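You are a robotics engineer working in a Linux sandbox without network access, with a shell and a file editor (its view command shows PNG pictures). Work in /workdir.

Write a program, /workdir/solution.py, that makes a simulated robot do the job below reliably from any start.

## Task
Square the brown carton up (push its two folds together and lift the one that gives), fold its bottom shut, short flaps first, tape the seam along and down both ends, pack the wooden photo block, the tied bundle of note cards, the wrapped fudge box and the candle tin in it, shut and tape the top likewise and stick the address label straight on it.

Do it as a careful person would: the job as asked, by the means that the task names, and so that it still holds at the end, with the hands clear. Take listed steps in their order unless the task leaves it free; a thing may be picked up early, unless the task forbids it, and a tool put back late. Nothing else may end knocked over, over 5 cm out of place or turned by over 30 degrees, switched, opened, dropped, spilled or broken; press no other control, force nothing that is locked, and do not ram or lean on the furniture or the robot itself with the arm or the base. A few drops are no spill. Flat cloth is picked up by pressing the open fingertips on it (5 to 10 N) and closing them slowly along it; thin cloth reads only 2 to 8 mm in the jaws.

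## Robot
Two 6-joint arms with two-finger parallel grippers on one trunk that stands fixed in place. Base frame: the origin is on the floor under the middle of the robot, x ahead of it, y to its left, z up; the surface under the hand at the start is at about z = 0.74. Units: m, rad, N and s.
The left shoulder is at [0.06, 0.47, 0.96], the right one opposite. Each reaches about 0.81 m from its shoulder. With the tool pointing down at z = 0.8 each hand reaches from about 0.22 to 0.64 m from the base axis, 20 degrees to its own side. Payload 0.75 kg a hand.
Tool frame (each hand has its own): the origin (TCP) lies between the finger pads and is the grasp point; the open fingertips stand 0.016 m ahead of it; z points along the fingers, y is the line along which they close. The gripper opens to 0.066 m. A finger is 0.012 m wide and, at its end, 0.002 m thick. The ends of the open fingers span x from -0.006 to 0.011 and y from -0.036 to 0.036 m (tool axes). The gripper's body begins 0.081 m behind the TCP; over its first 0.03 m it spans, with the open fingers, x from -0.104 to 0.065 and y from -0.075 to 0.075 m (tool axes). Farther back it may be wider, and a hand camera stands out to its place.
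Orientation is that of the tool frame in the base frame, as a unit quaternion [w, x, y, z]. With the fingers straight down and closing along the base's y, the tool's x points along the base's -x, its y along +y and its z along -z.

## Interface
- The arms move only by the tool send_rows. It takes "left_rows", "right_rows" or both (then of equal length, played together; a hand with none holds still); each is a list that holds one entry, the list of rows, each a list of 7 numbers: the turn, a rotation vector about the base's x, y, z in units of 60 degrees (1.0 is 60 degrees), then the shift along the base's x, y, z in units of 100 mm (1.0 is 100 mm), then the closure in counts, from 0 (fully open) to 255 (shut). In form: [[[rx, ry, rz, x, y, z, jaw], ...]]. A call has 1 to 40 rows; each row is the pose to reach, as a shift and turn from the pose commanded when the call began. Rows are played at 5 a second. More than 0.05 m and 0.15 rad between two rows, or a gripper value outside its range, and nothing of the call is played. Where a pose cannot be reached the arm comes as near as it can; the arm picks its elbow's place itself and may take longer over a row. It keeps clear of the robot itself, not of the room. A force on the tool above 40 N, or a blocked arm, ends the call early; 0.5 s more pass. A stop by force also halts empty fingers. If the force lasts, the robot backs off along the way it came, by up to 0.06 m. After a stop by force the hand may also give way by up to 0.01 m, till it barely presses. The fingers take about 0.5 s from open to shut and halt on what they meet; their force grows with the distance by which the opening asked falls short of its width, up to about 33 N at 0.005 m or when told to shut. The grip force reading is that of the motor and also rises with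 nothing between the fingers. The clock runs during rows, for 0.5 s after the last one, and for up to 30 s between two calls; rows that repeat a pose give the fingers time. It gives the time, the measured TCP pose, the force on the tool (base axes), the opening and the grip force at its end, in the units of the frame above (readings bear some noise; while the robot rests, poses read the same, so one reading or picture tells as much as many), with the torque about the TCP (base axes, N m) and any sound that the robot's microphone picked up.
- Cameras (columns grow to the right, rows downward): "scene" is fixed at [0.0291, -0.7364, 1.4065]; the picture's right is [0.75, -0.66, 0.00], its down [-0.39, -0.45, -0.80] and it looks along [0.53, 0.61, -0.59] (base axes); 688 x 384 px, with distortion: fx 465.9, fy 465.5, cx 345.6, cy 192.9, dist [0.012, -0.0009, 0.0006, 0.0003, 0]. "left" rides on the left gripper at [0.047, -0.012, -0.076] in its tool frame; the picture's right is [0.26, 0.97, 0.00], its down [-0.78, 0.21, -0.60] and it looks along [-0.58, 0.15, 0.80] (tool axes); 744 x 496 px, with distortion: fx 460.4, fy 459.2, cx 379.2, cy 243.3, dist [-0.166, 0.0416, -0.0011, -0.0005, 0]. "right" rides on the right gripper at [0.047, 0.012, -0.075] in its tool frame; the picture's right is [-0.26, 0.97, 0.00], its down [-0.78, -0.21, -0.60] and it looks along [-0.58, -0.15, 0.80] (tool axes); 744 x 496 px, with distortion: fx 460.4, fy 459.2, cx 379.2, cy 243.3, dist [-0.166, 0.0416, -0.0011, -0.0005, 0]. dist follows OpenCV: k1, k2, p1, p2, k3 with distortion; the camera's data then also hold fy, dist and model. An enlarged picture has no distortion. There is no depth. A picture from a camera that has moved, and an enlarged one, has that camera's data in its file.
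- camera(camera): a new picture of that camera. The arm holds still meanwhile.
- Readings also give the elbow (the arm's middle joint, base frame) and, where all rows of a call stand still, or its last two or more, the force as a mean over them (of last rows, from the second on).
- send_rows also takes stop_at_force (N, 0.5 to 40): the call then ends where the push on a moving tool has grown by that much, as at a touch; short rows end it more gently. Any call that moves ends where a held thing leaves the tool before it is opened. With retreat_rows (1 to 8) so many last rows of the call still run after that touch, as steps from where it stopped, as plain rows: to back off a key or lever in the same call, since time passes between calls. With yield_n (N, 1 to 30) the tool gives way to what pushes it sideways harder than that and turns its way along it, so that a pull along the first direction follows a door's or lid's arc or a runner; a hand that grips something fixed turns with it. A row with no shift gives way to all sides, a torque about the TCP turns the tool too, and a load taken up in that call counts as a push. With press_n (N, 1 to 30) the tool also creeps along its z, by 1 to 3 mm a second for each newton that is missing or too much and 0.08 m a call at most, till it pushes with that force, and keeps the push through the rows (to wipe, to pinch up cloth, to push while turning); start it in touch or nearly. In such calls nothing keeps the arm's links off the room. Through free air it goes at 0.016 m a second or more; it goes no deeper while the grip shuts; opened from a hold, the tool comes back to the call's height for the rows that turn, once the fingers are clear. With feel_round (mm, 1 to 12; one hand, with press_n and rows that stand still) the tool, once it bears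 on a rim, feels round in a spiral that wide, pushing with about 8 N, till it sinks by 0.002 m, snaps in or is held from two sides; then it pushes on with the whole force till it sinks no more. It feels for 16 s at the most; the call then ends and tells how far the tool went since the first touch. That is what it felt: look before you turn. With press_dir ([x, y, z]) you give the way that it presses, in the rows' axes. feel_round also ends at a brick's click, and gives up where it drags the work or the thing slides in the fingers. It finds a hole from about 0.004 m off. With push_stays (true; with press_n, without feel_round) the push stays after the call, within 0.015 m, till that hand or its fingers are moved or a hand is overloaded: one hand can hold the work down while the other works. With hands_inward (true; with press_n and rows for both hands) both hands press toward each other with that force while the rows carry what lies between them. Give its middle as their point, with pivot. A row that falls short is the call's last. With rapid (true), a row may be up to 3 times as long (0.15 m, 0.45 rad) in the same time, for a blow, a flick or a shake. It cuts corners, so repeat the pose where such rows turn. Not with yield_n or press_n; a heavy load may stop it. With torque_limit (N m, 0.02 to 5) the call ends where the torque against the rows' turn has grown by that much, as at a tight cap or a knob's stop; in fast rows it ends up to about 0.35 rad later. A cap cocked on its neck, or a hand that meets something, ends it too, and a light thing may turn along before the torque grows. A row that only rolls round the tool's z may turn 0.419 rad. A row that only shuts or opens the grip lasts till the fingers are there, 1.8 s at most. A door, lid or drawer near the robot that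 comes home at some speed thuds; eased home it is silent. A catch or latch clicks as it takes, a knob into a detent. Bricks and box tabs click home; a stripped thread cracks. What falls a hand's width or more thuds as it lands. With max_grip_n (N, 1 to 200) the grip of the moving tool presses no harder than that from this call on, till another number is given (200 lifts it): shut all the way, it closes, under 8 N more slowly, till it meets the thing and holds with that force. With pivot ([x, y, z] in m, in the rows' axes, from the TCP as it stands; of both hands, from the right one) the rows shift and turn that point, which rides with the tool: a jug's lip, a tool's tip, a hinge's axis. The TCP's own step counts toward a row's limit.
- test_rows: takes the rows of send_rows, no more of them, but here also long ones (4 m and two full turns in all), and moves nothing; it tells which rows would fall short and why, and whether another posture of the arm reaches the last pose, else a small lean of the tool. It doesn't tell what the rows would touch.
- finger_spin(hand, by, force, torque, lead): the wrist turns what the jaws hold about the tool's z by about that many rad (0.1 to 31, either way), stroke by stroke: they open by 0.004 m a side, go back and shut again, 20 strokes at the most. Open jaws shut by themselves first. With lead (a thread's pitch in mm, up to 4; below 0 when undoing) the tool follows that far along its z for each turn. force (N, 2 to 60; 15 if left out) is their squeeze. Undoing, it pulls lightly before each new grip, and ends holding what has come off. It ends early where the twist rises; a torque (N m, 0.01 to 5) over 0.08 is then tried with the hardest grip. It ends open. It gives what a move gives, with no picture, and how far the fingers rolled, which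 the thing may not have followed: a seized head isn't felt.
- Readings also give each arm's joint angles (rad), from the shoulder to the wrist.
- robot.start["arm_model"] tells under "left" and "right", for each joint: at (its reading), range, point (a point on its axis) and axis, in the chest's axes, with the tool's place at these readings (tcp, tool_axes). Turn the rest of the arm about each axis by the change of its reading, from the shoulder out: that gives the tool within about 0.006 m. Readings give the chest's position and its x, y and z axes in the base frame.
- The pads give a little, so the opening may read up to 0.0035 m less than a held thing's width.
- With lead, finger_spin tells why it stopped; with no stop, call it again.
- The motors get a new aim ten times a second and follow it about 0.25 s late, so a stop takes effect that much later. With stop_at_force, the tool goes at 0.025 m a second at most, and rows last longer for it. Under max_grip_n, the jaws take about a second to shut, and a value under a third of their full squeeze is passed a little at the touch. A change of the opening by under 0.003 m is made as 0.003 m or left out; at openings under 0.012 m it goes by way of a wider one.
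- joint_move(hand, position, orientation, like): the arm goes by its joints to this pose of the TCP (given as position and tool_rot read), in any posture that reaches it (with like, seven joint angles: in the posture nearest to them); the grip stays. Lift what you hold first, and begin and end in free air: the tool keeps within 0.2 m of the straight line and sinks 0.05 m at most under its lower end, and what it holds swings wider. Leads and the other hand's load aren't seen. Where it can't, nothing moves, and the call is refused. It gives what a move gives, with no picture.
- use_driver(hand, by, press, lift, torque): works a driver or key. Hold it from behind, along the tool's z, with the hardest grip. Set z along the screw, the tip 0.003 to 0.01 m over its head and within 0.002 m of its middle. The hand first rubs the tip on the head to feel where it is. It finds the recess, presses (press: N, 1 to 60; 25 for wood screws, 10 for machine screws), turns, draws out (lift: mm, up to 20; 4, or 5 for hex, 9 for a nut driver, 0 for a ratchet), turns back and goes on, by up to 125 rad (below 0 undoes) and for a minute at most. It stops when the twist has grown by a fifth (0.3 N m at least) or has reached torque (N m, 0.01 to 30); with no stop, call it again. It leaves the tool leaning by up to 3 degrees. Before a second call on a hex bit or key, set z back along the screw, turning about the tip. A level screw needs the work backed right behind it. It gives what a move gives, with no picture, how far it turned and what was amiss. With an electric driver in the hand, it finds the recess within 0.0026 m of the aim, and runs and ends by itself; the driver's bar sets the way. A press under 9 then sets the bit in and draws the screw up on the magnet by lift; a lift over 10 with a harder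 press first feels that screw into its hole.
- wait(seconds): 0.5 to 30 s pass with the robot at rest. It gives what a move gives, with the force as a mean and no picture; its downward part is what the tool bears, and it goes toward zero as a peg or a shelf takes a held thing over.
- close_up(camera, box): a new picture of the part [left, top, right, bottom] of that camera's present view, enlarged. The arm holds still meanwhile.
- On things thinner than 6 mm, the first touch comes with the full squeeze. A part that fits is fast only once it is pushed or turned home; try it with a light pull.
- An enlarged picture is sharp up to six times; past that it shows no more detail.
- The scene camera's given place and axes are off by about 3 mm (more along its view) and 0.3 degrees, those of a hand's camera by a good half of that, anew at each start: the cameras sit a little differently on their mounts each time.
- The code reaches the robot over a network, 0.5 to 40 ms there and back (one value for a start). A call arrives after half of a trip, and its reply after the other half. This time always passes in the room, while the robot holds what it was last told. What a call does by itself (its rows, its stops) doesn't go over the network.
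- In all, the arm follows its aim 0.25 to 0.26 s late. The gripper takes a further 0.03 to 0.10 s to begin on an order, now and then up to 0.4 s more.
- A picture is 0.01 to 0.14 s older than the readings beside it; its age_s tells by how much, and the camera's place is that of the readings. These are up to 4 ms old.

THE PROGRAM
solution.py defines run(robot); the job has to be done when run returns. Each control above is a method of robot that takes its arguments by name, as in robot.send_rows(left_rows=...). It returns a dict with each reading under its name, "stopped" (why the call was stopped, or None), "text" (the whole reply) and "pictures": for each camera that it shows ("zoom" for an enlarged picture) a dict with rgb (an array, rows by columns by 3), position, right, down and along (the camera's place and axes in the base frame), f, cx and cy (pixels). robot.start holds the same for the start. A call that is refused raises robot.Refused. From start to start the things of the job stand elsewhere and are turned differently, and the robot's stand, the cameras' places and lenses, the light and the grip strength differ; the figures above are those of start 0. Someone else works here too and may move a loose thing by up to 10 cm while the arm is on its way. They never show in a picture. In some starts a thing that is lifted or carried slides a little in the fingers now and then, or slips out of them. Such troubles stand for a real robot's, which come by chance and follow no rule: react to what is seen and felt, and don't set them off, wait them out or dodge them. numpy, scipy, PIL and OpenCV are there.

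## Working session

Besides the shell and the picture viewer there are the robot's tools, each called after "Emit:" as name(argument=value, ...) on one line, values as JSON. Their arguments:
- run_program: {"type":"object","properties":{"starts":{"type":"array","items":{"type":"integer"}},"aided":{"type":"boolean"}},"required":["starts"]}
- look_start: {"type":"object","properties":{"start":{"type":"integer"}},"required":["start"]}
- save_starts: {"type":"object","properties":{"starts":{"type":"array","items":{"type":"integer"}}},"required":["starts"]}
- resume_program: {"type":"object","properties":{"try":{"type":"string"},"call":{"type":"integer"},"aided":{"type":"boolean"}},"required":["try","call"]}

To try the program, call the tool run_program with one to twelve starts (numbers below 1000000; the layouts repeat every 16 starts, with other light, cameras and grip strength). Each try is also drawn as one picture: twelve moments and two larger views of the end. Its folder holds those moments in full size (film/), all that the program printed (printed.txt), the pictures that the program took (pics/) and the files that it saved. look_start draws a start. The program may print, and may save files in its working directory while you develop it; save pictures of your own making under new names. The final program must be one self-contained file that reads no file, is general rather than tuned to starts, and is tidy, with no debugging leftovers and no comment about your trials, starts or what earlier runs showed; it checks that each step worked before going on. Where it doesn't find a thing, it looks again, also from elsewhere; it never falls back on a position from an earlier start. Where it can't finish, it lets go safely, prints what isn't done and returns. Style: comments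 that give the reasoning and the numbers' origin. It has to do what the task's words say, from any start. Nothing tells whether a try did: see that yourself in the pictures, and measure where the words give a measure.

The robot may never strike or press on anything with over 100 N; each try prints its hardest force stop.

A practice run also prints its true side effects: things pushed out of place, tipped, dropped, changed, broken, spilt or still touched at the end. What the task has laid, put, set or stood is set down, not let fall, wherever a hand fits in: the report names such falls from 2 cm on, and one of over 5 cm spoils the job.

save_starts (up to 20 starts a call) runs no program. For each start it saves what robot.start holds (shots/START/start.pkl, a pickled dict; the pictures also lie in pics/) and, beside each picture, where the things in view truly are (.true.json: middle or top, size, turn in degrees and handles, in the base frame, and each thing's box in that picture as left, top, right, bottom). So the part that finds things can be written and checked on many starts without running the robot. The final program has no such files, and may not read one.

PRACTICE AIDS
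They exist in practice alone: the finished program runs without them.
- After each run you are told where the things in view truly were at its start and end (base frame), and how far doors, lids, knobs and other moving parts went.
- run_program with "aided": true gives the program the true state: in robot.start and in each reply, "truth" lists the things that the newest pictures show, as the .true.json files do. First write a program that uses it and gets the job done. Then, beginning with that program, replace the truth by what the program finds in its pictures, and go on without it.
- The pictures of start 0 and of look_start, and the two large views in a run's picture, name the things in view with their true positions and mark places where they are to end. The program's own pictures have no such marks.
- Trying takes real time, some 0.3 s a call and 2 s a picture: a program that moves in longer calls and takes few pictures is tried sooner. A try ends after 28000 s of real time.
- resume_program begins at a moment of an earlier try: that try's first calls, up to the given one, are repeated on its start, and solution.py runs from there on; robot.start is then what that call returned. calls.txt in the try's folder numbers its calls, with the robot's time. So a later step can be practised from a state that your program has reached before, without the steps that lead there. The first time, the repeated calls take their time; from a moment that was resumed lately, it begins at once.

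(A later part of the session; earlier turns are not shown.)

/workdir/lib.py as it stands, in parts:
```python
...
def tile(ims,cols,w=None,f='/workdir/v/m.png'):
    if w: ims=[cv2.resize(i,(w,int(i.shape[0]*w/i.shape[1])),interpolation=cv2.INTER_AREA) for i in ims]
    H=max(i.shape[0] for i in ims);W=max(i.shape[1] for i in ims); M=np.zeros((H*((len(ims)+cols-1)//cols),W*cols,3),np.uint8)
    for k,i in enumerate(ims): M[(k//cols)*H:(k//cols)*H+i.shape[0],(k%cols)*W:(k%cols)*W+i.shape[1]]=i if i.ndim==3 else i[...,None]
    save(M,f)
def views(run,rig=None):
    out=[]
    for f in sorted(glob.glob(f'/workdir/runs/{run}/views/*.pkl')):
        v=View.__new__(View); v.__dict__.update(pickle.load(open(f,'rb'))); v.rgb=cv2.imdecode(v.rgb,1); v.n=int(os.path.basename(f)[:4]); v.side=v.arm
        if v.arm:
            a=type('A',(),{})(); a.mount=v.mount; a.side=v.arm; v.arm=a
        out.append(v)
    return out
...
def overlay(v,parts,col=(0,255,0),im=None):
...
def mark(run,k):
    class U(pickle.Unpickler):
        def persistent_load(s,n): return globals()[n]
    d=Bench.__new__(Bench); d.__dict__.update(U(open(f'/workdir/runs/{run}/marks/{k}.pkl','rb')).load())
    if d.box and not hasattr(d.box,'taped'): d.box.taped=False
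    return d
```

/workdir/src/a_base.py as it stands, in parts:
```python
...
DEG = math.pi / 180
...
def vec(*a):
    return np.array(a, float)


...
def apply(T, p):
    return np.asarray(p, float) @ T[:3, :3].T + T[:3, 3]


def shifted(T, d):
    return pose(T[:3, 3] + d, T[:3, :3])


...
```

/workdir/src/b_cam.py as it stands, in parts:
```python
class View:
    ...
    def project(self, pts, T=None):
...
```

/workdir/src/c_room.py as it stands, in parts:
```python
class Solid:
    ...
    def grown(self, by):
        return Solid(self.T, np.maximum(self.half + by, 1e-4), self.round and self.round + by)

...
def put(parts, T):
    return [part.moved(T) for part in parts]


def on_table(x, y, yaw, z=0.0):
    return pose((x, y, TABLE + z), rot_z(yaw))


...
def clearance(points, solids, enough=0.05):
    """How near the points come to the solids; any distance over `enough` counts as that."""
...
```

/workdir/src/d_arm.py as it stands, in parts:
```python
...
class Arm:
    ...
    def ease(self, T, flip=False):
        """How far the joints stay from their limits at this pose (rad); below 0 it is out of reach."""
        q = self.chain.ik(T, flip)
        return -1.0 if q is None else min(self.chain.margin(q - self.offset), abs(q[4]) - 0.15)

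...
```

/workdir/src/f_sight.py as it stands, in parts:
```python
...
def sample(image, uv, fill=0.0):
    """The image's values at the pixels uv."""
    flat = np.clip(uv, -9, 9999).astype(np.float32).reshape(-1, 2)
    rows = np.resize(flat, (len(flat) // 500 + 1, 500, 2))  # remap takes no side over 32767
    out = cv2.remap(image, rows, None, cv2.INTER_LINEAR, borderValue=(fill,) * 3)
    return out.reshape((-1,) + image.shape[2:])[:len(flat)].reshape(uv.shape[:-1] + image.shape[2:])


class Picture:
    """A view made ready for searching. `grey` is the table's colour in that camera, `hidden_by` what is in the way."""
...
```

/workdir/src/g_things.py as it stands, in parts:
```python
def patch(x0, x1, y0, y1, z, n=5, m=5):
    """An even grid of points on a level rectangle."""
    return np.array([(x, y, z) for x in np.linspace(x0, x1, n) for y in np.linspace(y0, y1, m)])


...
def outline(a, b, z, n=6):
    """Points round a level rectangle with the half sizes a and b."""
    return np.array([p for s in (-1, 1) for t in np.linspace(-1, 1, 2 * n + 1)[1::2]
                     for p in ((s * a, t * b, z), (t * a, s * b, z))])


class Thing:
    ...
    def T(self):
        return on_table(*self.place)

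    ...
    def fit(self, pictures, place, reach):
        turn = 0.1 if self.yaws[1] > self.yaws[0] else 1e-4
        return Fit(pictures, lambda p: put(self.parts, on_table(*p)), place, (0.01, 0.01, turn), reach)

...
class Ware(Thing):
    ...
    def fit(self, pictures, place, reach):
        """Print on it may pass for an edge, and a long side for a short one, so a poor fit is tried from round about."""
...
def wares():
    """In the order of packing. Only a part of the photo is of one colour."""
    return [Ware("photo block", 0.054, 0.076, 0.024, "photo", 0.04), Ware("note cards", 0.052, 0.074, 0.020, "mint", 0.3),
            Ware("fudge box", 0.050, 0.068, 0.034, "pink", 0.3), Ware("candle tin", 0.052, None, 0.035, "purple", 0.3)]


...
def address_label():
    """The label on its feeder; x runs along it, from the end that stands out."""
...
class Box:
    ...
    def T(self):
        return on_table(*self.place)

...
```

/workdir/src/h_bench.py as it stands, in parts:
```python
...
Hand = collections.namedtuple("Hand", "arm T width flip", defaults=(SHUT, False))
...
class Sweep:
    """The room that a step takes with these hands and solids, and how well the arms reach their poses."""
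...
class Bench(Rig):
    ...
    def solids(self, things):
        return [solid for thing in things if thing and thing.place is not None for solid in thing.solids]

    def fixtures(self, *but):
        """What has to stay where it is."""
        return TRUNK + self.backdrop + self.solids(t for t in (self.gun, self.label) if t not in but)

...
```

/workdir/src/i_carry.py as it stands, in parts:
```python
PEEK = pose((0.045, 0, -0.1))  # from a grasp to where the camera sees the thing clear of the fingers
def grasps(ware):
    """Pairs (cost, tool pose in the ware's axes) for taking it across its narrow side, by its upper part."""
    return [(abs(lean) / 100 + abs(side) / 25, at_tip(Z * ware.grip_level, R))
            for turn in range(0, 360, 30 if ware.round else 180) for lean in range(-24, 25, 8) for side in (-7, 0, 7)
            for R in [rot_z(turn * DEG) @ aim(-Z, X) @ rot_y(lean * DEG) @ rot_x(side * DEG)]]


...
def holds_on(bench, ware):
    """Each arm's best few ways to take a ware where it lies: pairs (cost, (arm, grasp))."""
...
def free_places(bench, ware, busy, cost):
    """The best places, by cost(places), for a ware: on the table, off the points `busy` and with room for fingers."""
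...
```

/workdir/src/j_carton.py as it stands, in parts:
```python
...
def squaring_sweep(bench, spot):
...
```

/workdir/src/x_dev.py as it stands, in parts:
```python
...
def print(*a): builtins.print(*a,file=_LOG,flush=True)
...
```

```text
truly, parts that move: brown carton back wall turns from 90 (shut) to 0 (open) degrees: 178 at the start, 48 to 178 on the way, 91.3 at the end; brown carton back bottom flap turns from 90 (shut) to 0 (open) degrees: 0 at the start, 0 to 90.3 on the way, 90 at the end; brown carton back top flap turns from 90 (shut) to 0 (open) degrees: 0 at the start, -105.7 to 90.4 on the way, 90.3 at the end; brown carton front bottom flap turns from 90 (shut) to 0 (open) degrees: 0 at the start, 0 to 90.4 on the way, 90 at the end; brown carton left wall turns from 90 (shut) to 0 (open) degrees: 2 at the start, 2 to 132 on the way, 88.7 at the end; brown carton left bottom flap turns from 90 (shut) to 0 (open) degrees: 0 at the start, 0 to 148.8 on the way, 89.7 at the end; brown carton front top flap turns from 90 (shut) to 0 (open) degrees: 0 at the start, -76.8 to 90.4 on the way, 90.3 at the end; brown carton left top flap turns from 90 (shut) to 0 (open) degrees: 0 at the start, 0 to 148.5 on the way, 90 at the end

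start 85: the program ran to its end; ended at 1936 s after 807 calls; force stops 0; side effects: none; picture: runs/102_start85/film.png
truly, at the start (base frame, m): brown carton middle [0.439, -0.12, 0.742], turned -111.0 degrees; wooden photo block middle [0.341, 0.11, 0.752], turned -27.0 degrees; brown carton inside top [0.4, -0.105, 0.813], turned -111.0 degrees; tied bundle of note cards middle [0.469, 0.076, 0.75], turned -93.0 degrees; wrapped fudge box middle [0.357, 0.246, 0.757], turned -118.0 degrees; candle tin middle [0.545, 0.282, 0.757], turned 92.0 degrees; address label middle [0.57, 0.135, 0.815], turned -103.0 degrees; brown carton back bottom flap middle [0.31, -0.22, 0.751], turned to 0.0 degrees (shut 90.0, open 0.0); brown carton front bottom flap middle [0.361, -0.09, 0.742], turned to 0.0 degrees (shut 90.0, open 0.0); brown carton left bottom flap middle [0.375, -0.063, 0.748], turned to 0.0 degrees (shut 90.0, open 0.0); brown carton right bottom flap middle [0.302, -0.249, 0.744], turned to -0.0 degrees (shut 90.0, open 0.0); brown carton back wall middle [0.388, -0.25, 0.751], turned to 178.0 degrees (shut 90.0, open 0.0); brown carton left wall middle [0.45, -0.092, 0.748], turned to 2.0 degrees (shut 90.0, open 0.0); brown carton right wall middle [0.377, -0.279, 0.744], turned to 2.0 degrees (shut 90.0, open 0.0); brown carton back top flap middle [0.466, -0.281, 0.751], turned to 0.0 degrees (shut 90.0, open 0.0); brown carton front top flap middle [0.517, -0.151, 0.742], turned to 0.0 degrees (shut 90.0, open 0.0)
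truly, at the end (base frame, m): brown carton middle [0.423, -0.036, 0.79], turned -43.0 degrees; address label middle [0.376, -0.088, 0.84], turned -136.0 degrees; cardboard base middle [0.271, -0.75, 0.745], turned 97.0 degrees; red tape gun middle [0.482, -0.488, 0.769], turned 2.0 degrees
truly, parts that move: brown carton back bottom flap turns from 90 (shut) to 0 (open) degrees: 0 at the start, 0 to 90.4 on the way, 90 at the end; brown carton front bottom flap turns from 90 (shut) to 0 (open) degrees: 0 at the start, 0 to 90.3 on the way, 90 at the end; brown carton left bottom flap turns from 90 (shut) to 0 (open) degrees: 0 at the start, 0 to 148.7 on the way, 89.7 at the end; brown carton right bottom flap turns from 90 (shut) to 0 (open) degrees: -0 at the start, -0.2 to 147.9 on the way, 89.7 at the end; brown carton back wall turns from 90 (shut) to 0 (open) degrees: 178 at the start, 49 to 178 on the way, 91.8 at the end; brown carton left wall turns from 90 (shut) to 0 (open) degrees: 2 at the start, 2 to 131 on the way, 88.2 at the end; brown carton right wall turns from 90 (shut) to 0 (open) degrees: 2 at the start, 2 to 93.3 on the way, 88.2 at the end; brown carton back top flap turns from 90 (shut) to 0 (open) degrees: 0 at the start, -105.8 to 90.4 on the way, 90.2 at the end

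start 86: the program ran to its end; ended at 273 s after 121 calls; force stops 0; side effects: none; picture: runs/102_start86/film.png
truly, at the start (base frame, m): wooden photo block middle [0.394, -0.049, 0.752], turned -76.0 degrees; brown carton inside top [0.415, -0.23, 0.813], turned -92.0 degrees; tied bundle of note cards middle [0.498, -0.07, 0.75], turned 76.0 degrees; wrapped fudge box middle [0.428, 0.193, 0.757], turned -26.0 degrees; candle tin middle [0.486, 0.056, 0.757], turned 142.0 degrees; address label middle [0.628, 0.062, 0.815], turned -85.0 degrees; brown carton back wall middle [0.452, -0.371, 0.751], turned to 178.0 degrees (shut 90.0, open 0.0); brown carton left wall middle [0.458, -0.201, 0.748], turned to 2.0 degrees (shut 90.0, open 0.0); brown carton back top flap middle [0.535, -0.374, 0.751], turned to 0.0 degrees (shut 90.0, open 0.0); brown carton front top flap middle [0.541, -0.234, 0.742], turned to 0.0 degrees (shut 90.0, open 0.0); brown carton left top flap middle [0.538, -0.204, 0.748], turned to 0.0 degrees (shut 90.0, open 0.0); brown carton back bottom flap middle [0.368, -0.368, 0.751], turned to 0.0 degrees (shut 90.0, open 0.0); brown carton front bottom flap middle [0.373, -0.228, 0.742], turned to 0.0 degrees (shut 90.0, open 0.0); brown carton left bottom flap middle [0.378, -0.198, 0.748], turned to 0.0 degrees (shut 90.0, open 0.0); carton leaflet middle [0.755, -0.274, 0.873], turned -92.0 degrees; red tape gun middle [0.522, -0.608, 0.769], turned 0.0 degrees
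truly, at the end (base frame, m): wooden photo block middle [0.499, 0.213, 0.752], turned 89.0 degrees; tied bundle of note cards middle [0.498, -0.07, 0.75], turned 76.0 degrees; wrapped fudge box middle [0.583, 0.226, 0.757], turned 89.0 degrees; candle tin middle [0.486, 0.056, 0.757], turned 142.0 degrees; address label middle [0.628, 0.062, 0.815], turned -85.0 degrees; brown carton right bottom flap middle [0.371, -0.398, 0.744], turned to -0.0 degrees (shut 90.0, open 0.0); brown carton back bottom flap middle [0.368, -0.368, 0.751], turned to 0.0 degrees (shut 90.0, open 0.0); red tape gun middle [0.522, -0.608, 0.769], turned 0.0 degrees; brown carton back wall middle [0.452, -0.371, 0.751], turned to 178.0 degrees (shut 90.0, open 0.0); brown carton right top flap middle [0.53, -0.404, 0.744], turned to -0.0 degrees (shut 90.0, open 0.0)
truly, parts that move: brown carton back wall turns from 90 (shut) to 0 (open) degrees: 178 at the start, 178 to 178 on the way, 178 at the end; brown carton left wall turns from 90 (shut) to 0 (open) degrees: 2 at the start, 2 to 2 on the way, 2 at the end; brown carton back top flap turns from 90 (shut) to 0 (open) degrees: 0 at the start, 0 to 0 on the way, 0 at the end; brown carton front top flap turns from 90 (shut) to 0 (open) degrees: 0 at the start, 0 to 0 on the way, 0 at the end; brown carton left top flap turns from 90 (shut) to 0 (open) degrees: 0 at the start, 0 to 0 on the way, 0 at the end; brown carton back bottom flap turns from 90 (shut) to 0 (open) degrees: 0 at the start, 0 to 0 on the way, 0 at the end; brown carton front bottom flap turns from 90 (shut) to 0 (open) degrees: 0 at the start, 0 to 0 on the way, 0 at the end; brown carton left bottom flap turns from 90 (shut) to 0 (open) degrees: 0 at the start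, 0 to 0 on the way, 0 at the end

start 87: the program ran to its end; ended at 256 s after 90 calls; force stops 0; side effects: none; picture: runs/102_start87/film.png
truly, at the start (base frame, m): brown carton middle [0.386, -0.066, 0.742], turned -82.0 degrees; wooden photo block middle [0.324, 0.089, 0.752], turned -87.0 degrees; brown carton inside top [0.345, -0.072, 0.813], turned -82.0 degrees; tied bundle of note cards middle [0.449, 0.167, 0.75], turned -148.0 degrees; wrapped fudge box middle [0.354, 0.162, 0.757], turned -88.0 degrees; candle tin middle [0.413, 0.276, 0.757], turned 54.0 degrees; address label middle [0.611, 0.12, 0.815], turned -84.0 degrees; brown carton left bottom flap middle [0.303, -0.048, 0.748], turned to 0.0 degrees (shut 90.0, open 0.0); brown carton front bottom flap middle [0.303, -0.079, 0.742], turned to 0.0 degrees (shut 90.0, open 0.0); brown carton left wall middle [0.382, -0.037, 0.748], turned to 2.0 degrees (shut 90.0, open 0.0); brown carton left top flap middle [0.461, -0.025, 0.748], turned to 0.0 degrees (shut 90.0, open 0.0); brown carton back bottom flap middle [0.324, -0.217, 0.751], turned to 0.0 degrees (shut 90.0, open 0.0); label feeder middle [0.637, 0.122, 0.777], turned -84.0 degrees; brown carton front top flap middle [0.469, -0.054, 0.742], turned to 0.0 degrees (shut 90.0, open 0.0); brown carton back wall middle [0.407, -0.205, 0.751], turned to 178.0 degrees (shut 90.0, open 0.0); brown carton right bottom flap middle [0.332, -0.246, 0.744], turned to -0.0 degrees (shut 90.0, open 0.0)
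truly, at the end (base frame, m): brown carton middle [0.386, -0.066, 0.742], turned -82.0 degrees; wooden photo block middle [0.324, 0.089, 0.752], turned -87.0 degrees; brown carton inside top [0.345, -0.072, 0.813], turned -82.0 degrees; tied bundle of note cards middle [0.449, 0.167, 0.75], turned -148.0 degrees; wrapped fudge box middle [0.354, 0.162, 0.757], turned -88.0 degrees; candle tin middle [0.413, 0.276, 0.757], turned 54.0 degrees; address label middle [0.611, 0.12, 0.815], turned -84.0 degrees; red tape gun middle [0.453, -0.47, 0.769], turned 1.0 degrees; cardboard base middle [0.43, -0.746, 0.745], turned 86.0 degrees
truly, parts that move: brown carton left bottom flap turns from 90 (shut) to 0 (open) degrees: 0 at the start, 0 to 0 on the way, 0 at the end; brown carton front bottom flap turns from 90 (shut) to 0 (open) degrees: 0 at the start, 0 to 0 on the way, 0 at the end; brown carton left wall turns from 90 (shut) to 0 (open) degrees: 2 at the start, 2 to 2 on the way, 2 at the end; brown carton left top flap turns from 90 (shut) to 0 (open) degrees: 0 at the start, 0 to 0 on the way, 0 at the end; brown carton back bottom flap turns from 90 (shut) to 0 (open) degrees: 0 at the start, 0 to 0 on the way, 0 at the end; brown carton front top flap turns from 90 (shut) to 0 (open) degrees: 0 at the start, 0 to 0 on the way, 0 at the end; brown carton back wall turns from 90 (shut) to 0 (open) degrees: 178 at the start, 178 to 178 on the way, 178 at the end; brown carton right bottom flap turns from 90 (shut) to 0 (open) degrees: -0 at the start, -0 to -0 on the way, -0 at the end

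start 88: the program ran to its end; ended at 2191 s after 892 calls; force stops 0; side effects: none; picture: runs/102_start88/film.png
truly, at the start (base frame, m): brown carton middle [0.483, -0.134, 0.742], turned -104.0 degrees; wooden photo block middle [0.383, 0.124, 0.752], turned -81.0 degrees; brown carton inside top [0.442, -0.123, 0.813], turned -104.0 degrees; tied bundle of note cards middle [0.551, 0.058, 0.75], turned 112.0 degrees; wrapped fudge box middle [0.33, -0.027, 0.757], turned -20.0 degrees; candle tin middle [0.491, 0.154, 0.757], turned -80.0 degrees; address label middle [0.604, 0.18, 0.815], turned -96.0 degrees; brown carton back bottom flap middle [0.367, -0.248, 0.751], turned to 0.0 degrees (shut 90.0, open 0.0); brown carton front bottom flap middle [0.402, -0.113, 0.742], turned to 0.0 degrees (shut 90.0, open 0.0); brown carton left bottom flap middle [0.413, -0.085, 0.748], turned to 0.0 degrees (shut 90.0, open 0.0); label feeder middle [0.629, 0.177, 0.777], turned -96.0 degrees; brown carton right bottom flap middle [0.363, -0.279, 0.744], turned to -0.0 degrees (shut 90.0, open 0.0); brown carton back wall middle [0.448, -0.269, 0.751], turned to 178.0 degrees (shut 90.0, open 0.0); brown carton left wall middle [0.491, -0.105, 0.748], turned to 2.0 degrees (shut 90.0, open 0.0); brown carton right wall middle [0.441, -0.299, 0.744], turned to 2.0 degrees (shut 90.0, open 0.0); brown carton back top flap middle [0.529, -0.29, 0.751], turned to 0.0 degrees (shut 90.0, open 0.0)
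truly, at the end (base frame, m): brown carton middle [0.439, -0.025, 0.79], turned -49.0 degrees; tied bundle of note cards middle [0.43, -0.126, 0.757], turned -50.0 degrees; address label middle [0.383, -0.072, 0.84], turned -141.0 degrees; cardboard base middle [0.443, -0.804, 0.745], turned 88.0 degrees; red tape gun middle [0.566, -0.556, 0.769], turned 12.0 degrees
truly, parts that move: brown carton back bottom flap turns from 90 (shut) to 0 (open) degrees: 0 at the start, 0 to 90.3 on the way, 90 at the end; brown carton front bottom flap turns from 90 (shut) to 0 (open) degrees: 0 at the start, 0 to 90.3 on the way, 90 at the end; brown carton left bottom flap turns from 90 (shut) to 0 (open) degrees: 0 at the start, 0 to 148.3 on the way, 89.7 at the end; brown carton right bottom flap turns from 90 (shut) to 0 (open) degrees: -0 at the start, -1.7 to 148.4 on the way, 89.7 at the end; brown carton back wall turns from 90 (shut) to 0 (open) degrees: 178 at the start, 48.6 to 178 on the way, 92 at the end; brown carton left wall turns from 90 (shut) to 0 (open) degrees: 2 at the start, 2 to 131.4 on the way, 88 at the end; brown carton right wall turns from 90 (shut) to 0 (open) degrees: 2 at the start, 2 to 131.4 on the way, 88 at the end; brown carton back top flap turns from 90 (shut) to 0 (open) degrees: 0 at the start, -105.3 to 90.4 on the way, 90.2 at the end

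start 89: the program ran to its end; ended at 1999 s after 855 calls; force stops 0; side effects: none; picture: runs/102_start89/film.png
truly, at the start (base frame, m): brown carton middle [0.45, -0.099, 0.742], turned -90.0 degrees; wooden photo block middle [0.352, 0.093, 0.752], turned -87.0 degrees; brown carton inside top [0.408, -0.099, 0.813], turned -90.0 degrees; tied bundle of note cards middle [0.443, 0.129, 0.75], turned 171.0 degrees; wrapped fudge box middle [0.34, 0.181, 0.757], turned 23.0 degrees; candle tin middle [0.315, 0.275, 0.757], turned 67.0 degrees; address label middle [0.598, 0.122, 0.815], turned -73.0 degrees; brown carton back bottom flap middle [0.367, -0.239, 0.751], turned to 0.0 degrees (shut 90.0, open 0.0); brown carton front bottom flap middle [0.366, -0.099, 0.742], turned to 0.0 degrees (shut 90.0, open 0.0); brown carton left bottom flap middle [0.37, -0.069, 0.748], turned to 0.0 degrees (shut 90.0, open 0.0); brown carton back wall middle [0.451, -0.238, 0.751], turned to 178.0 degrees (shut 90.0, open 0.0); brown carton right bottom flap middle [0.371, -0.269, 0.744], turned to -0.0 degrees (shut 90.0, open 0.0); brown carton left wall middle [0.45, -0.068, 0.748], turned to 2.0 degrees (shut 90.0, open 0.0); brown carton right wall middle [0.451, -0.269, 0.744], turned to 2.0 degrees (shut 90.0, open 0.0); brown carton back top flap middle [0.535, -0.238, 0.751], turned to 0.0 degrees (shut 90.0, open 0.0); brown carton front top flap middle [0.534, -0.098, 0.742], turned to 0.0 degrees (shut 90.0, open 0.0)
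truly, at the end (base frame, m): brown carton middle [0.401, -0.179, 0.79], turned -88.0 degrees; address label middle [0.327, -0.184, 0.84], turned 180.0 degrees; red tape gun middle [0.456, -0.438, 0.769], turned 16.0 degrees; brown carton right wall middle [0.332, -0.283, 0.79], turned to 90.3 degrees (shut 90.0, open 0.0); brown carton right top flap middle [0.332, -0.247, 0.834], turned to 90.0 degrees (shut 90.0, open 0.0); cardboard base middle [0.509, -0.775, 0.745], turned 112.0 degrees
truly, parts that move: brown carton back bottom flap turns from 90 (shut) to 0 (open) degrees: 0 at the start, 0 to 90.4 on the way, 90 at the end; brown carton front bottom flap turns from 90 (shut) to 0 (open) degrees: 0 at the start, 0 to 90.4 on the way, 90 at the end; brown carton left bottom flap turns from 90 (shut) to 0 (open) degrees: 0 at the start, 0 to 147.8 on the way, 89.7 at the end; brown carton back wall turns from 90 (shut) to 0 (open) degrees: 178 at the start, 48.6 to 178 on the way, 89.7 at the end; brown carton right bottom flap turns from 90 (shut) to 0 (open) degrees: -0 at the start, -1.4 to 148.7 on the way, 89.7 at the end; brown carton left wall turns from 90 (shut) to 0 (open) degrees: 2 at the start, 2 to 131.4 on the way, 90.3 at the end; brown carton right wall turns from 90 (shut) to 0 (open) degrees: 2 at the start, 2 to 93.5 on the way, 90.3 at the end; brown carton back top flap turns from 90 (shut) to 0 (open) degrees: 0 at the start, -105.7 to 90.4 on the way, 90.2 at the end
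```

```bash
cd /workdir && grep -E "RETRY|FAILED|END|REFUSED" runs/102_start*/out.txt | cut -c6-260
```

```text
102_start67/out.txt:[90] RETRY: a move ended early: stopped in row 1 (left hand): the held thing left the tool; the commanded pose is now the measured one
102_start67/out.txt:[149] RETRY: the note cards comes down on something
102_start67/out.txt:[180] RETRY: the note cards comes down on something
102_start67/out.txt:[622] RETRY: a move ended early: stopped in row 3 (right hand): the held thing left the tool; the commanded pose is now the measured one
102_start67/out.txt:[692] RETRY: a move ended early: stopped in row 4 (right hand): the held thing left the tool; the commanded pose is now the measured one
102_start67/out.txt:END
102_start73/out.txt:[346] RETRY: the tape isn't on the far end
102_start73/out.txt:[428] RETRY: the tape isn't on the far end
102_start73/out.txt:[967] RETRY: the tape isn't on the far end
102_start73/out.txt:END
102_start80/out.txt:[90] FAILED Failed("the note cards can't be found") ['survey:1535']
102_start81/out.txt:[120] RETRY: a move ended early: stopped in row 8 (left hand): the held thing left the tool; the commanded pose is now the measured one
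102_start81/out.txt:[180] RETRY: the flat carton keeps moving
102_start81/out.txt:[583] RETRY: the fudge box keeps moving
102_start81/out.txt:END
102_start82/out.txt:[88] RETRY: a move ended early: stopped in row 3 (left hand): the held thing left the tool; the commanded pose is now the measured one
102_start82/out.txt:[521] RETRY: a move ended early: stopped in row 4 (right hand): the held thing left the tool; the commanded pose is now the measured one
102_start82/out.txt:[817] RETRY: the box can't be made out
102_start82/out.txt:[822] RETRY: the tape gun keeps moving
102_start82/out.txt:[855] RETRY: the box can't be made out
102_start82/out.txt:[887] RETRY: the box can't be made out
102_start82/out.txt:[919] RETRY: the box can't be made out
102_start82/out.txt:[934] RETRY: the tape gun keeps moving
102_start82/out.txt:[963] FAILED Failed("the box can't be made out") ['tape_seam:2451', 'attempt:1501', 'tape_once:2444', 'lay_tape:2374', 'see_box:1459']
102_start83/out.txt:[141] RETRY: the note cards comes down on something
102_start83/out.txt:[187] RETRY: a move ended early: stopped in row 2 (right hand): the force on the tool passed its limit at 42 N (the readings are from after the stop); the commanded pose is now the measured one
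102_start83/out.txt:END
102_start84/out.txt:[345] RETRY: the tape isn't on the seam
102_start84/out.txt:[504] RETRY: the long flaps don't stay open
102_start84/out.txt:[524] RETRY: the long flaps don't stay open
102_start84/out.txt:END
102_start85/out.txt:END
102_start86/out.txt:[121] FAILED NoRoom('there is no room or reach for moving the note cards') ['square_up:1953', 'attempt:1501', 'open_carton:1901', 'make_room:1701', 'attempt:1501', 'move_aside:1683', 'move_ware:1649', 'choose:1278']
102_start87/out.txt:[90] FAILED Failed("the address label can't be found") ['survey:1535']
102_start88/out.txt:[303] RETRY: the tape isn't on the near end
102_start88/out.txt:END
102_start89/out.txt:END
```

```bash
cd /workdir && for n in 80 87 86; do echo == $n; tail -12 runs/102_start$n/out.txt | cut -c1-260; done
```

```text
== 80
[55]   saw photo block [0.385 0.142 1.222] sup 0.94 col 0.55 err [3.6 0.1] 0.2 @find<find_things<survey
[55]   NOT note cards [ 0.418  0.025 11.793] sup 0.35 col 0.14 err [17.8  9.4] -56.2 @find<find_things<survey
[55]   saw fudge box [  0.487   0.181 -94.204] sup 0.93 col 0.55 err [2.4 0.6] -0.2 @find<find_things<survey
[55]   saw candle tin [ 0.307 -0.026  0.   ] sup 0.82 col 0.90 err [ 5.6 -0.1] 81.0 @find<find_things<survey
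[55]   saw flat carton [  0.424  -0.257 -98.24 ] sup 0.57 col 0.95 @find<find_things<survey
[55]   saw tape gun [ 0.627 -0.653 -5.052] sup 0.85 col 2.79 err [-5.  -3.7] -1.1 @find<find_things<survey
[55]   saw address label [ 0.539  0.019 15.509] sup 0.89 col 1.06 err [ 1.3 -1.5] -0.5 @find<find_things<survey
[73]   NOT note cards [ 0.404  0.018 67.482] sup 0.91 col -0.03 err [4.4 1.9] -0.5 @find<find_things<survey
[90]   NOT note cards [ 0.412  0.04  11.931] sup 0.31 col 0.10 err [12.  24.3] -56.1 @find<find_things<survey
[90] FAILED Failed("the note cards can't be found") ['survey:1535']
== 87
[55]   saw photo block [  0.333   0.087 -87.393] sup 0.92 col 0.32 err [ 9.2 -2.3] -0.4 @find<find_things<survey
[55]   saw note cards [ 0.458  0.167 31.878] sup 0.81 col 0.84 err [8.7 0.3] -0.1 @find<find_things<survey
[55]   saw fudge box [  0.364   0.16  -88.755] sup 0.89 col 0.92 err [10.  -2.2] -0.8 @find<find_things<survey
[55]   saw candle tin [ 0.424  0.277 -0.   ] sup 0.76 col 0.86 err [11.1  1.4] -54.0 @find<find_things<survey
[55]   saw flat carton [  0.404  -0.14  -81.927] sup 0.49 col 0.95 @find<find_things<survey
[55]   saw tape gun [ 0.598 -0.526 -0.057] sup 0.77 col 2.76 err [ -1.5 -10.7] -1.1 @find<find_things<survey
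[55]   NOT address label [0.627 0.115 5.751] sup 0.47 col 1.15 err [16.3 -4.7] -0.2 @find<find_things<survey
[73]   NOT address label [0.624 0.115 6.436] sup 0.47 col 1.12 err [12.9 -5. ] 0.4 @find<find_things<survey
[90]   NOT address label [0.623 0.114 5.222] sup 0.49 col 1.12 err [11.9 -6.1] -0.8 @find<find_things<survey
[90] FAILED Failed("the address label can't be found") ['survey:1535']
== 86
[99]   left holds photo block w=0.0548
[112]   saw photo block [ 0.492  0.218 89.653] sup 0.88 col 0.52 err [-7.1  5.3] 0.7 @see_wares<clear_table<steps
[112]   NOT note cards [  0.505  -0.075 165.86 ] sup 0.16 col 0.00 err [ 7.1 -5.5] 89.9 @see_wares<clear_table<steps
[112]   NOT fudge box [ 0.575  0.232 90.81 ] sup 0.73 col -0.10 err [-7.9  6.1] 1.8 @see_wares<clear_table<steps
[112]   saw candle tin [0.481 0.061 0.   ] sup 0.86 col 0.87 err [-5.   5.2] 38.0 @see_wares<clear_table<steps
[115]   NOT fudge box [ 0.578  0.228 90.   ] sup 0.00 col 0.00 err [-5.  2.] 1.0 @see_wares<clear_table<steps
[115]   saw note cards [ 0.493 -0.066 76.431] sup 0.86 col 0.84 err [-5.1  3.7] 0.4 @see_wares<clear_table<steps
[117]   saw fudge box [ 0.576  0.231 89.695] sup 0.88 col 0.87 err [-7.2  5.1] 0.7 @see_wares<clear_table<steps
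[121] spy  [  0.415  -0.23  -92.   ] lw=2
   clear_table done, cpu 5
== mark 4 call 121 t 273
[121] FAILED NoRoom('there is no room or reach for moving the note cards') ['square_up:1953', 'attempt:1501', 'open_carton:1901', 'make_room:1701', 'attempt:1501', 'move_aside:1683', 'move_ware:1649', 'choose:1278']
```

```bash
cd /workdir && export OMP_NUM_THREADS=1 OPENBLAS_NUM_THREADS=1; cat src/f_sight.py; python - <<'E'
from lib import *
ims=[]
for run,pt in (('102_start80',(0.4,0.016,0.76)),('102_start87',(0.611,0.12,0.815))):
    vs=[v for v in views(run) if v.arm]
    k=0
    for v in vs:
        if v.n<=55:
            uv=v.project(vec(*pt)[None])[0]
            if 60<uv[0]<684 and 40<uv[1]<456 and v.n>(38 if k<9 else 0):
                im=v.rgb.copy(); cv2.putText(im,f'{run[9:]} {v.n} {v.side}',(5,30),0,1,(255,255,0),2); ims.append(im); k+=1
                if k==3: break
print(len(ims)); tile(ims,3,500)
E
```

```text
# Colours as steps from the table's grey in the plane (log R/G, log B/G), where light and shadow look alike:
# the step's direction and spread in degrees, and the lengths at which it begins to count, counts fully, is too long.
PAINTS = {"card": (-57, 14, 0.10, 0.22, 0.8), "mint": (-147, 28, 0.03, 0.10, 0.5), "pink": (15, 25, 0.06, 0.16, 0.7),
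          "purple": (62, 20, 0.08, 0.30, 1.6), "photo": (-96, 16, 0.08, 0.30, 2.0), "red": (-4, 16, 0.25, 0.60, 2.5),
          "orange": (-66, 16, 0.55, 0.85, 2.5), "slate": (120, 30, 0.015, 0.05, 0.25)}


def sample(image, uv, fill=0.0):
    """The image's values at the pixels uv."""
    flat = np.clip(uv, -9, 9999).astype(np.float32).reshape(-1, 2)
    rows = np.resize(flat, (len(flat) // 500 + 1, 500, 2))  # remap takes no side over 32767
    out = cv2.remap(image, rows, None, cv2.INTER_LINEAR, borderValue=(fill,) * 3)
    return out.reshape((-1,) + image.shape[2:])[:len(flat)].reshape(uv.shape[:-1] + image.shape[2:])


class Picture:
    """A view made ready for searching. `grey` is the table's colour in that camera, `hidden_by` what is in the way."""

    def __init__(self, view, grey=(0, 0), hidden_by=()):
        self.view, self.eye, self.hidden_by = view, view.T[:3, 3], list(hidden_by)
        self.image = cv2.GaussianBlur(view.rgb.astype(np.float32), (0, 0), 0.8)
        free = ~finger_mask(view, 8) if view.arm else np.ones((view.h, view.w), bool)
        self.free = cv2.erode(free.astype(np.float32), np.ones((5, 5)), borderValue=0)
        log = np.log(cv2.GaussianBlur(self.image, (0, 0), 1.0) + 4)
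        self.light = log[..., 1] - np.median(log[..., 1][free])
        self.chroma = log[..., ::2] - log[..., 1:2] - np.float32(grey)
        self.paints = {}

    def paint(self, name):
        """How much each pixel looks like that paint, 0 to 1."""
        if name not in self.paints:
            length = np.linalg.norm(self.chroma, axis=2)
            if name == "light":
                like = np.clip((self.light + 1.4) / 1.7, 0, 1)
            elif name == "edge":
                layers = np.dstack([self.light, 1.5 * self.chroma])
                slope = np.linalg.norm(np.dstack(np.gradient(layers, axis=(0, 1))), axis=2)
                like = cv2.GaussianBlur(np.clip(slope / 0.05 - 0.4, 0, 1), (0, 0), 1.5)
            else:
                way, spread, some, full, most = PAINTS[name]
                off = wrap(np.arctan2(self.chroma[..., 1], self.chroma[..., 0]) / DEG - way, 360) / spread
                like = np.exp(-off ** 4 / 2) * np.interp(length, (some, full, most, most * 1.2), (0, 1, 1, 0))
            self.paints[name] = like.astype(np.float32)
        return self.paints[name]

    def pixels(self, points):
        """Where the points show, and whether they do."""
        uv = self.view.project(points)
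        seen = (sample(self.free, uv) > 0.99) & ((points - self.eye) @ self.view.T[:3, 2] > 0.03)
        for solid in self.hidden_by:
            seen &= ~solid.hides(self.eye, points.reshape(-1, 3)).reshape(seen.shape)
        return uv, seen

    def contrast(self, ends, reach):
        """For pieces of line in the picture: their normals, and the edge strength at offsets along these."""
        along = ends[:, 1] - ends[:, 0]
        normal = np.c_[-along[:, 1], along[:, 0]] / (np.linalg.norm(along, axis=1, keepdims=True) + 1e-9)
        offsets = np.arange(-reach - 1, reach + 1.01, 0.5)
        points = ends[:, :1] + along[:, None] * np.linspace(0.1, 0.9, 7)[:, None]
        uv = points[:, :, None] + normal[:, None, None] * offsets[:, None]
        # Averaging along the piece wipes out grain and print. Steps count relative to the brightness, so that
        # they are the same in a shadow; a step in colour counts more, as no shadow makes one.
        rgb = sample(self.image, uv).mean(1)
        step = (rgb[:, 4:] - rgb[:, :-4]) / (rgb[:, 4:] + rgb[:, :-4] + 24) * 2
        grey = step.mean(2)
        strength = np.sqrt(grey ** 2 + 4 * ((step - grey[..., None]) ** 2).sum(2))
        return normal, offsets[2:-2], strength * (sample(self.free, uv[:, 3, 2:-2]) > 0.99)


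def table_grey(views):
    """The table's colour in these views of one camera: the commonest nearly grey colour at its level."""
    spots = np.stack(np.meshgrid(np.arange(0.3, 0.6, 0.004), np.arange(-0.6, 0.15, 0.004), [TABLE]), -1).reshape(-1, 3)
    colours = []
    for view in views:
        picture = Picture(view)
        uv, seen = picture.pixels(spots)
        colours.append(sample(picture.chroma, uv[seen])[sample(picture.light, uv[seen]) > -0.3])
    counts, r, b = np.histogram2d(*np.concatenate(colours).T, bins=(60, 40), range=((-0.3, 0.3), (-0.22, 0.18)))
    i, j = np.unravel_index(cv2.GaussianBlur(counts, (0, 0), 1.5).argmax(), counts.shape)
    return vec(r[i], b[j]) + 0.005


def colour_match(pictures, spots, places):
    """For each place (x, y, yaw): how well the spots, a list of (paint, weight, points), look as they should."""
    score = np.zeros(len(places))
    for paint, weight, p in spots:
        points = spread_out(p, places)
        like, count = np.zeros(points.shape[:2]), np.zeros(points.shape[:2])
        for picture in pictures:
            uv, seen = picture.pixels(points)
            like += sample(picture.paint(paint), uv) * seen
            count += seen
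        score += weight * like.sum(1) / (count.sum(1) + 0.15 * len(p))  # a place that is barely seen scores little
    return score


def search(pictures, spots, low, high, step):
    """The place between `low` and `high` with the best colour match, on finer and finer grids."""
    low, high, step = vec(*low), vec(*high), vec(*step)
    for _ in range(3):
        axes = [np.linspace(a, b, math.ceil((b - a) / d - 1e-6) + 1) for a, b, d in zip(low, high, step)]
        places = np.stack(np.meshgrid(*axes), -1).reshape(-1, 3)
        score = np.concatenate([colour_match(pictures, spots, places[i:i + 3000]) for i in range(0, len(places), 3000)])
        best = places[score.argmax()]
        low, high, step = best - step * (high > low), best + step * (high > low), step / 2.5
    return best


def edge_misses(picture, variants, width, only=None, step=0.012):
    """Compare the edges of variants[0], a list of solids, with the picture, out to about `width` (m) beside them.

    Gives for each piece of edge in sight: how far off the picture shows it (pixels), how clearly (0 to 1), the
    width in pixels, and how far it moves in each of the other variants.
    """
    parts = variants[0]
    own = [part.edges(picture.eye, step)[:None if only is None or k in only else 0] / part.half
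           for k, part in enumerate(parts)]
    index = np.repeat(np.arange(len(parts)), [len(e) for e in own])
    ends = np.array([np.concatenate([apply(q.T, e * q.half) for q, e in zip(v, own)]) for v in variants])
    uv, seen = picture.pixels(ends[0])
    middle = ends[0].mean(1)
    keep = seen.all(1) & (np.linalg.norm(uv[:, 1] - uv[:, 0], axis=1) > 3)
    for k, part in enumerate(parts):
        keep &= (index == k) | ~part.grown(-0.0005).hides(picture.eye, middle)
    if not keep.any():
        return np.zeros(0), np.zeros(0), np.zeros(0), np.zeros((0, len(variants) - 1))
    sigma = np.maximum(width * picture.view.K[0, 0] / np.linalg.norm(middle[keep] - picture.eye, axis=1), 1.2)
    normal, offsets, strength = picture.contrast(uv[keep], math.ceil(min(2.5 * sigma.max(), 60)))
    peak = (strength >= np.roll(strength, 1, 1)) & (strength >= np.roll(strength, -1, 1))
    peak[:, [0, -1]] = False
    merit = peak * strength ** 2 / (strength ** 2 + 0.12 ** 2) * np.exp(-(offsets / sigma[:, None]) ** 2 / 2)
    rows, at = np.arange(len(merit)), np.clip(merit.argmax(1), 1, len(offsets) - 2)
    a, b, c = (strength[rows, at + k] for k in (-1, 0, 1))
    miss = offsets[at] + np.clip(0.25 * (c - a) / np.maximum(2 * b - a - c, 1e-6), -0.25, 0.25)
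    moved = picture.view.project(ends[:, keep].mean(2))
    return miss, merit[rows, at], sigma, ((moved[1:] - moved[0]) * normal).sum(2).T


def edge_marks(pictures, parts, width, only=None):
    """For each piece of the parts' edges in sight, how clearly the pictures show it: 0 to 1."""
    return np.minimum(np.concatenate([edge_misses(picture, [parts], width, only)[1] for picture in pictures]) / 0.4, 1)


class Fit:
    """Fits the edges of model(p), a list of solids, to pictures, starting at a guess for p with this spread.

    The band in which edges are looked for shrinks from `reach` to about a pixel.
    """

    def __init__(self, pictures, model, guess, spread, reach=0.006):
        guess, spread = np.array(guess, float), np.array(spread, float)
        self.p = guess.copy()
        for width in np.r_[np.geomspace(reach, 0.0012, 7), 0.0012]:
            variants = [model(self.p)] + [model(self.p + 1e-4 * e) for e in np.eye(len(guess))]
            H, g = np.diag(spread ** -2), (guess - self.p) / spread ** 2
            for picture in pictures:
                miss, merit, sigma, J = edge_misses(picture, variants, width)
                weighted = J.T * merit / sigma ** 2 / 1e-4
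                H, g = H + weighted @ J / 1e-4, g + weighted @ miss
            self.p = self.p + np.linalg.solve(H, g)
        self.doubt = np.sqrt(np.diag(np.linalg.inv(H)))
        marks = edge_marks(pictures, model(self.p), 0.0012)
        self.support = marks.sum() / (len(marks) + 3)  # the share of the edges that show; little if few are in sight
3
```

View /workdir/v/m.png

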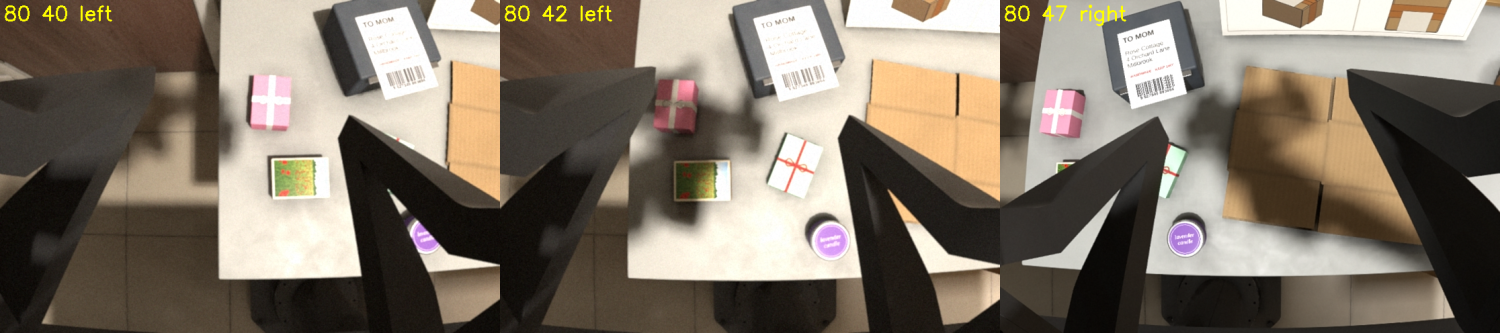

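```bash
cd /workdir && export OMP_NUM_THREADS=1 OPENBLAS_NUM_THREADS=1; python - <<'E'
from lib import *
ims=[]
vs=[v for v in views('102_start87') if v.arm and v.n<=55]
lab=address_label()
for v in vs:
    uv=v.project(vec(0.62,0.118,0.815)[None])[0]
    if 0<uv[0]<744 and 0<uv[1]<496 and (vec(0.62,0.118,0.815)-v.T[:3,3])@v.T[:3,2]>0:
        P=Picture(v); f=lab.fit([P],vec(0.62,0.118,0.1),0.006)
        print(v.n,v.side,np.round(uv),np.round(f.p,3),round(f.support,2))
        im=overlay(v,put(lab.parts,on_table(0.624,0.115,6*DEG))); x,y=int(np.clip(uv[0]-110,0,524)),int(np.clip(uv[1]-90,0,316)); im=im[y:y+180,x:x+220].copy()
        cv2.putText(im,f'{v.n} {v.side}',(5,170),0,0.5,(255,255,0),1); ims.append(im)
tile(ims[:18],6)
v=[v for v in views('102_start80') if v.n==42][0]
uv=v.project(apply(on_table(0.404,0.018,67.5*DEG),np.r_[patch(-0.016,0.016,-0.025,0.025,0.02,2,4),outline(0.038,0.049,0.02,2)])); print(sample(v.rgb.astype(np.float32),uv).astype(int).tolist())
E
```

```text
5 left [547. 412.] [0.62  0.118 0.1  ] 0.0
7 left [406. 459.] [0.617 0.117 0.094] 0.45
9 left [141. 132.] [0.621 0.121 0.116] 0.48
15 left [462.  29.] [0.614 0.123 0.075] 0.51
20 right [  4. 342.] [0.62  0.118 0.1  ] 0.0
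22 right [104. 221.] [0.611 0.105 0.069] 0.61
26 right [438. 441.] [0.619 0.109 0.141] 0.67
30 right [265. 306.] [0.623 0.117 0.092] 0.05
32 right [509. 154.] [0.623 0.117 0.038] 0.15
38 left [617.   1.] [0.617 0.114 0.068] 0.9
47 right [135.  22.] [0.619 0.12  0.101] 0.8
[[254, 254, 254], [255, 253, 253], [251, 250, 251], [255, 255, 255], [254, 255, 255], [253, 253, 253], [254, 254, 253], [250, 252, 250], [239, 232, 212], [245, 235, 217], [248, 238, 221], [240, 231, 213], [225, 216, 200], [246, 234, 217], [244, 232, 214], [250, 241, 221]]
```

View /workdir/v/m.png

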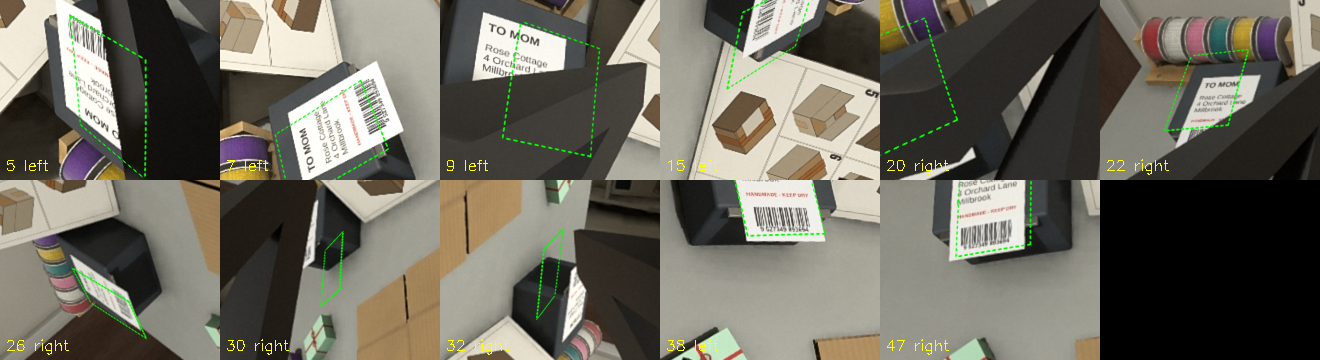

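```bash
cd /workdir && export OMP_NUM_THREADS=1 OPENBLAS_NUM_THREADS=1; grep -n "def tour" -A16 src/e_calib.py; grep -E "work|\[(5[5-9]|8[0-9]|9[0-9])\]" runs/102_start86/out.txt | cut -c1-170; python - <<'E'
from lib import *
d=mark('102_start86',4); w=d.wares[1]; print(w.place,d.flat.place,d.label.place,d.front,d.edge)
print([(round(c,2),a.side) for c,(a,G) in holds_on(d,w)])
for arm in d.arms:
    r=[]
    for cost,G in grasps(w):
        T=w.T@G; sw=Sweep(Hand(arm,P,w.width+0.012) for P in (T,shifted(T,0.035*Z),T@PEEK))
        e=min(h.arm.ease(h.T) for h in sw.hands)
        if e>0: r.append((round(e,2),[round(clearance(sw.points,[s.grown(0.003)],0.05),3) for s in d.fixtures()[2:]],round(clearance(sw.points,d.solids([d.flat]+[x for x in d.wares if x is not w])),3)))
    print(arm.side,len(r)); print(*sorted(r,key=lambda t:-min(t[1]))[:4],sep='\n')
sw=squaring_sweep(d,d.spots['flat']); pl=free_places(d,w,sw.low,lambda p:0.5*(d.edge-p[:,1])); print(len(pl),np.round([p for c,p in pl[:3]],3))
E
```

```text
161:def tour(rig, eyes, target):
162-    """Pictures from high places, one arm after the other. target(eye) is where the camera looks."""
163-    views = []
164-    for arm in rig.arms:
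165-        for *eye, roll in eyes[arm.side]:
166-            rig.swing(arm, eye_pose(arm, vec(*eye), target(eye), roll * DEG))
167-            views.append(rig.look(arm))
168-        rig.swing(arm, PARK[arm.side])
169-    return views
170-
171-
172-def calibrate(rig):
173-    """The readings are off by a constant angle at each joint. Returns the hands' pictures, with their true poses."""
174-    rig.regain()
175-    rig.swing(rig.right, PARK["right"])
176-    views = tour(rig, CALIBRATION_EYES, lambda eye: vec(0.6, -0.2, 0.8))
177-    scene = rig.look(None)
[55]   saw photo block [  0.388  -0.046 -75.092] sup 0.84 col 0.45 err [-5.9  3.3] 0.9 @find<find_things<survey
[55]   saw note cards [ 0.495 -0.066 76.094] sup 0.83 col 0.89 err [-3.5  4.4] 0.1 @find<find_things<survey
[55]   saw fudge box [  0.421   0.197 -24.471] sup 0.88 col 0.93 err [-7.2  4.4] 1.5 @find<find_things<survey
[55]   saw candle tin [0.478 0.059 0.   ] sup 0.68 col 0.92 err [-7.7  2.6] 38.0 @find<find_things<survey
[55]   saw flat carton [  0.451  -0.297 -91.413] sup 0.57 col 0.94 @find<find_things<survey
[55]   saw tape gun [ 0.662 -0.654 -0.262] sup 0.85 col 2.79 err [-5.6  1.3] -0.3 @find<find_things<survey
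[55]   saw address label [0.623 0.067 5.185] sup 0.70 col 1.17 err [-5.5  5.4] 0.2 @find<find_things<survey
    {'gun': [0.662, -0.654, -0.262], 'flat': [0.414, -0.24, -90.0, -75.0], 'work': [0.39, -0.06, -50.0], 'turn': [0.405, -0.1, -90.0], 'pack': [0.405, -0.27, -50.0]} 0.28
[81]   saw fudge box [  0.421   0.196 -25.855] sup 0.91 col 0.86 err [-6.6  2.6] 0.1 @confirm<pick_up<move_ware
[85]   left holds fudge box w=0.0495
[96]   saw photo block [  0.39   -0.045 -74.659] sup 0.92 col 0.56 err [-4.3  3.5] 1.3 @confirm<pick_up<move_ware
[99]   left holds photo block w=0.0548
[ 0.4929 -0.0663  1.334 ] [ 0.4511 -0.2973 -1.5955] [0.6225 0.0674 0.0905] 0.2840000000000001 0.2620000000000002
[(0.08, 'right'), (0.16, 'right'), (0.16, 'right'), (0.24, 'right'), (0.24, 'right'), (0.28, 'right'), (np.float64(0.31), 'right'), (0.36, 'right'), (0.36, 'right'), (0.44, 'right')]
left 0

right 19
(np.float64(0.33), [0.05, 0.05, 0.05, 0.05, 0.05, 0.05, 0.05, 0.05], np.float64(0.024))
(np.float64(0.25), [0.05, 0.05, 0.05, 0.05, 0.05, 0.05, 0.05, 0.05], np.float64(0.027))
(np.float64(0.14), [0.05, 0.05, 0.05, 0.05, 0.05, 0.05, 0.05, 0.05], np.float64(0.028))
(np.float64(0.3), [0.05, 0.05, 0.05, 0.05, 0.05, 0.05, 0.05, 0.05], np.float64(0.023))
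76 [[0.326 0.216 0.   ]
 [0.326 0.204 0.   ]
 [0.326 0.192 0.   ]]
```

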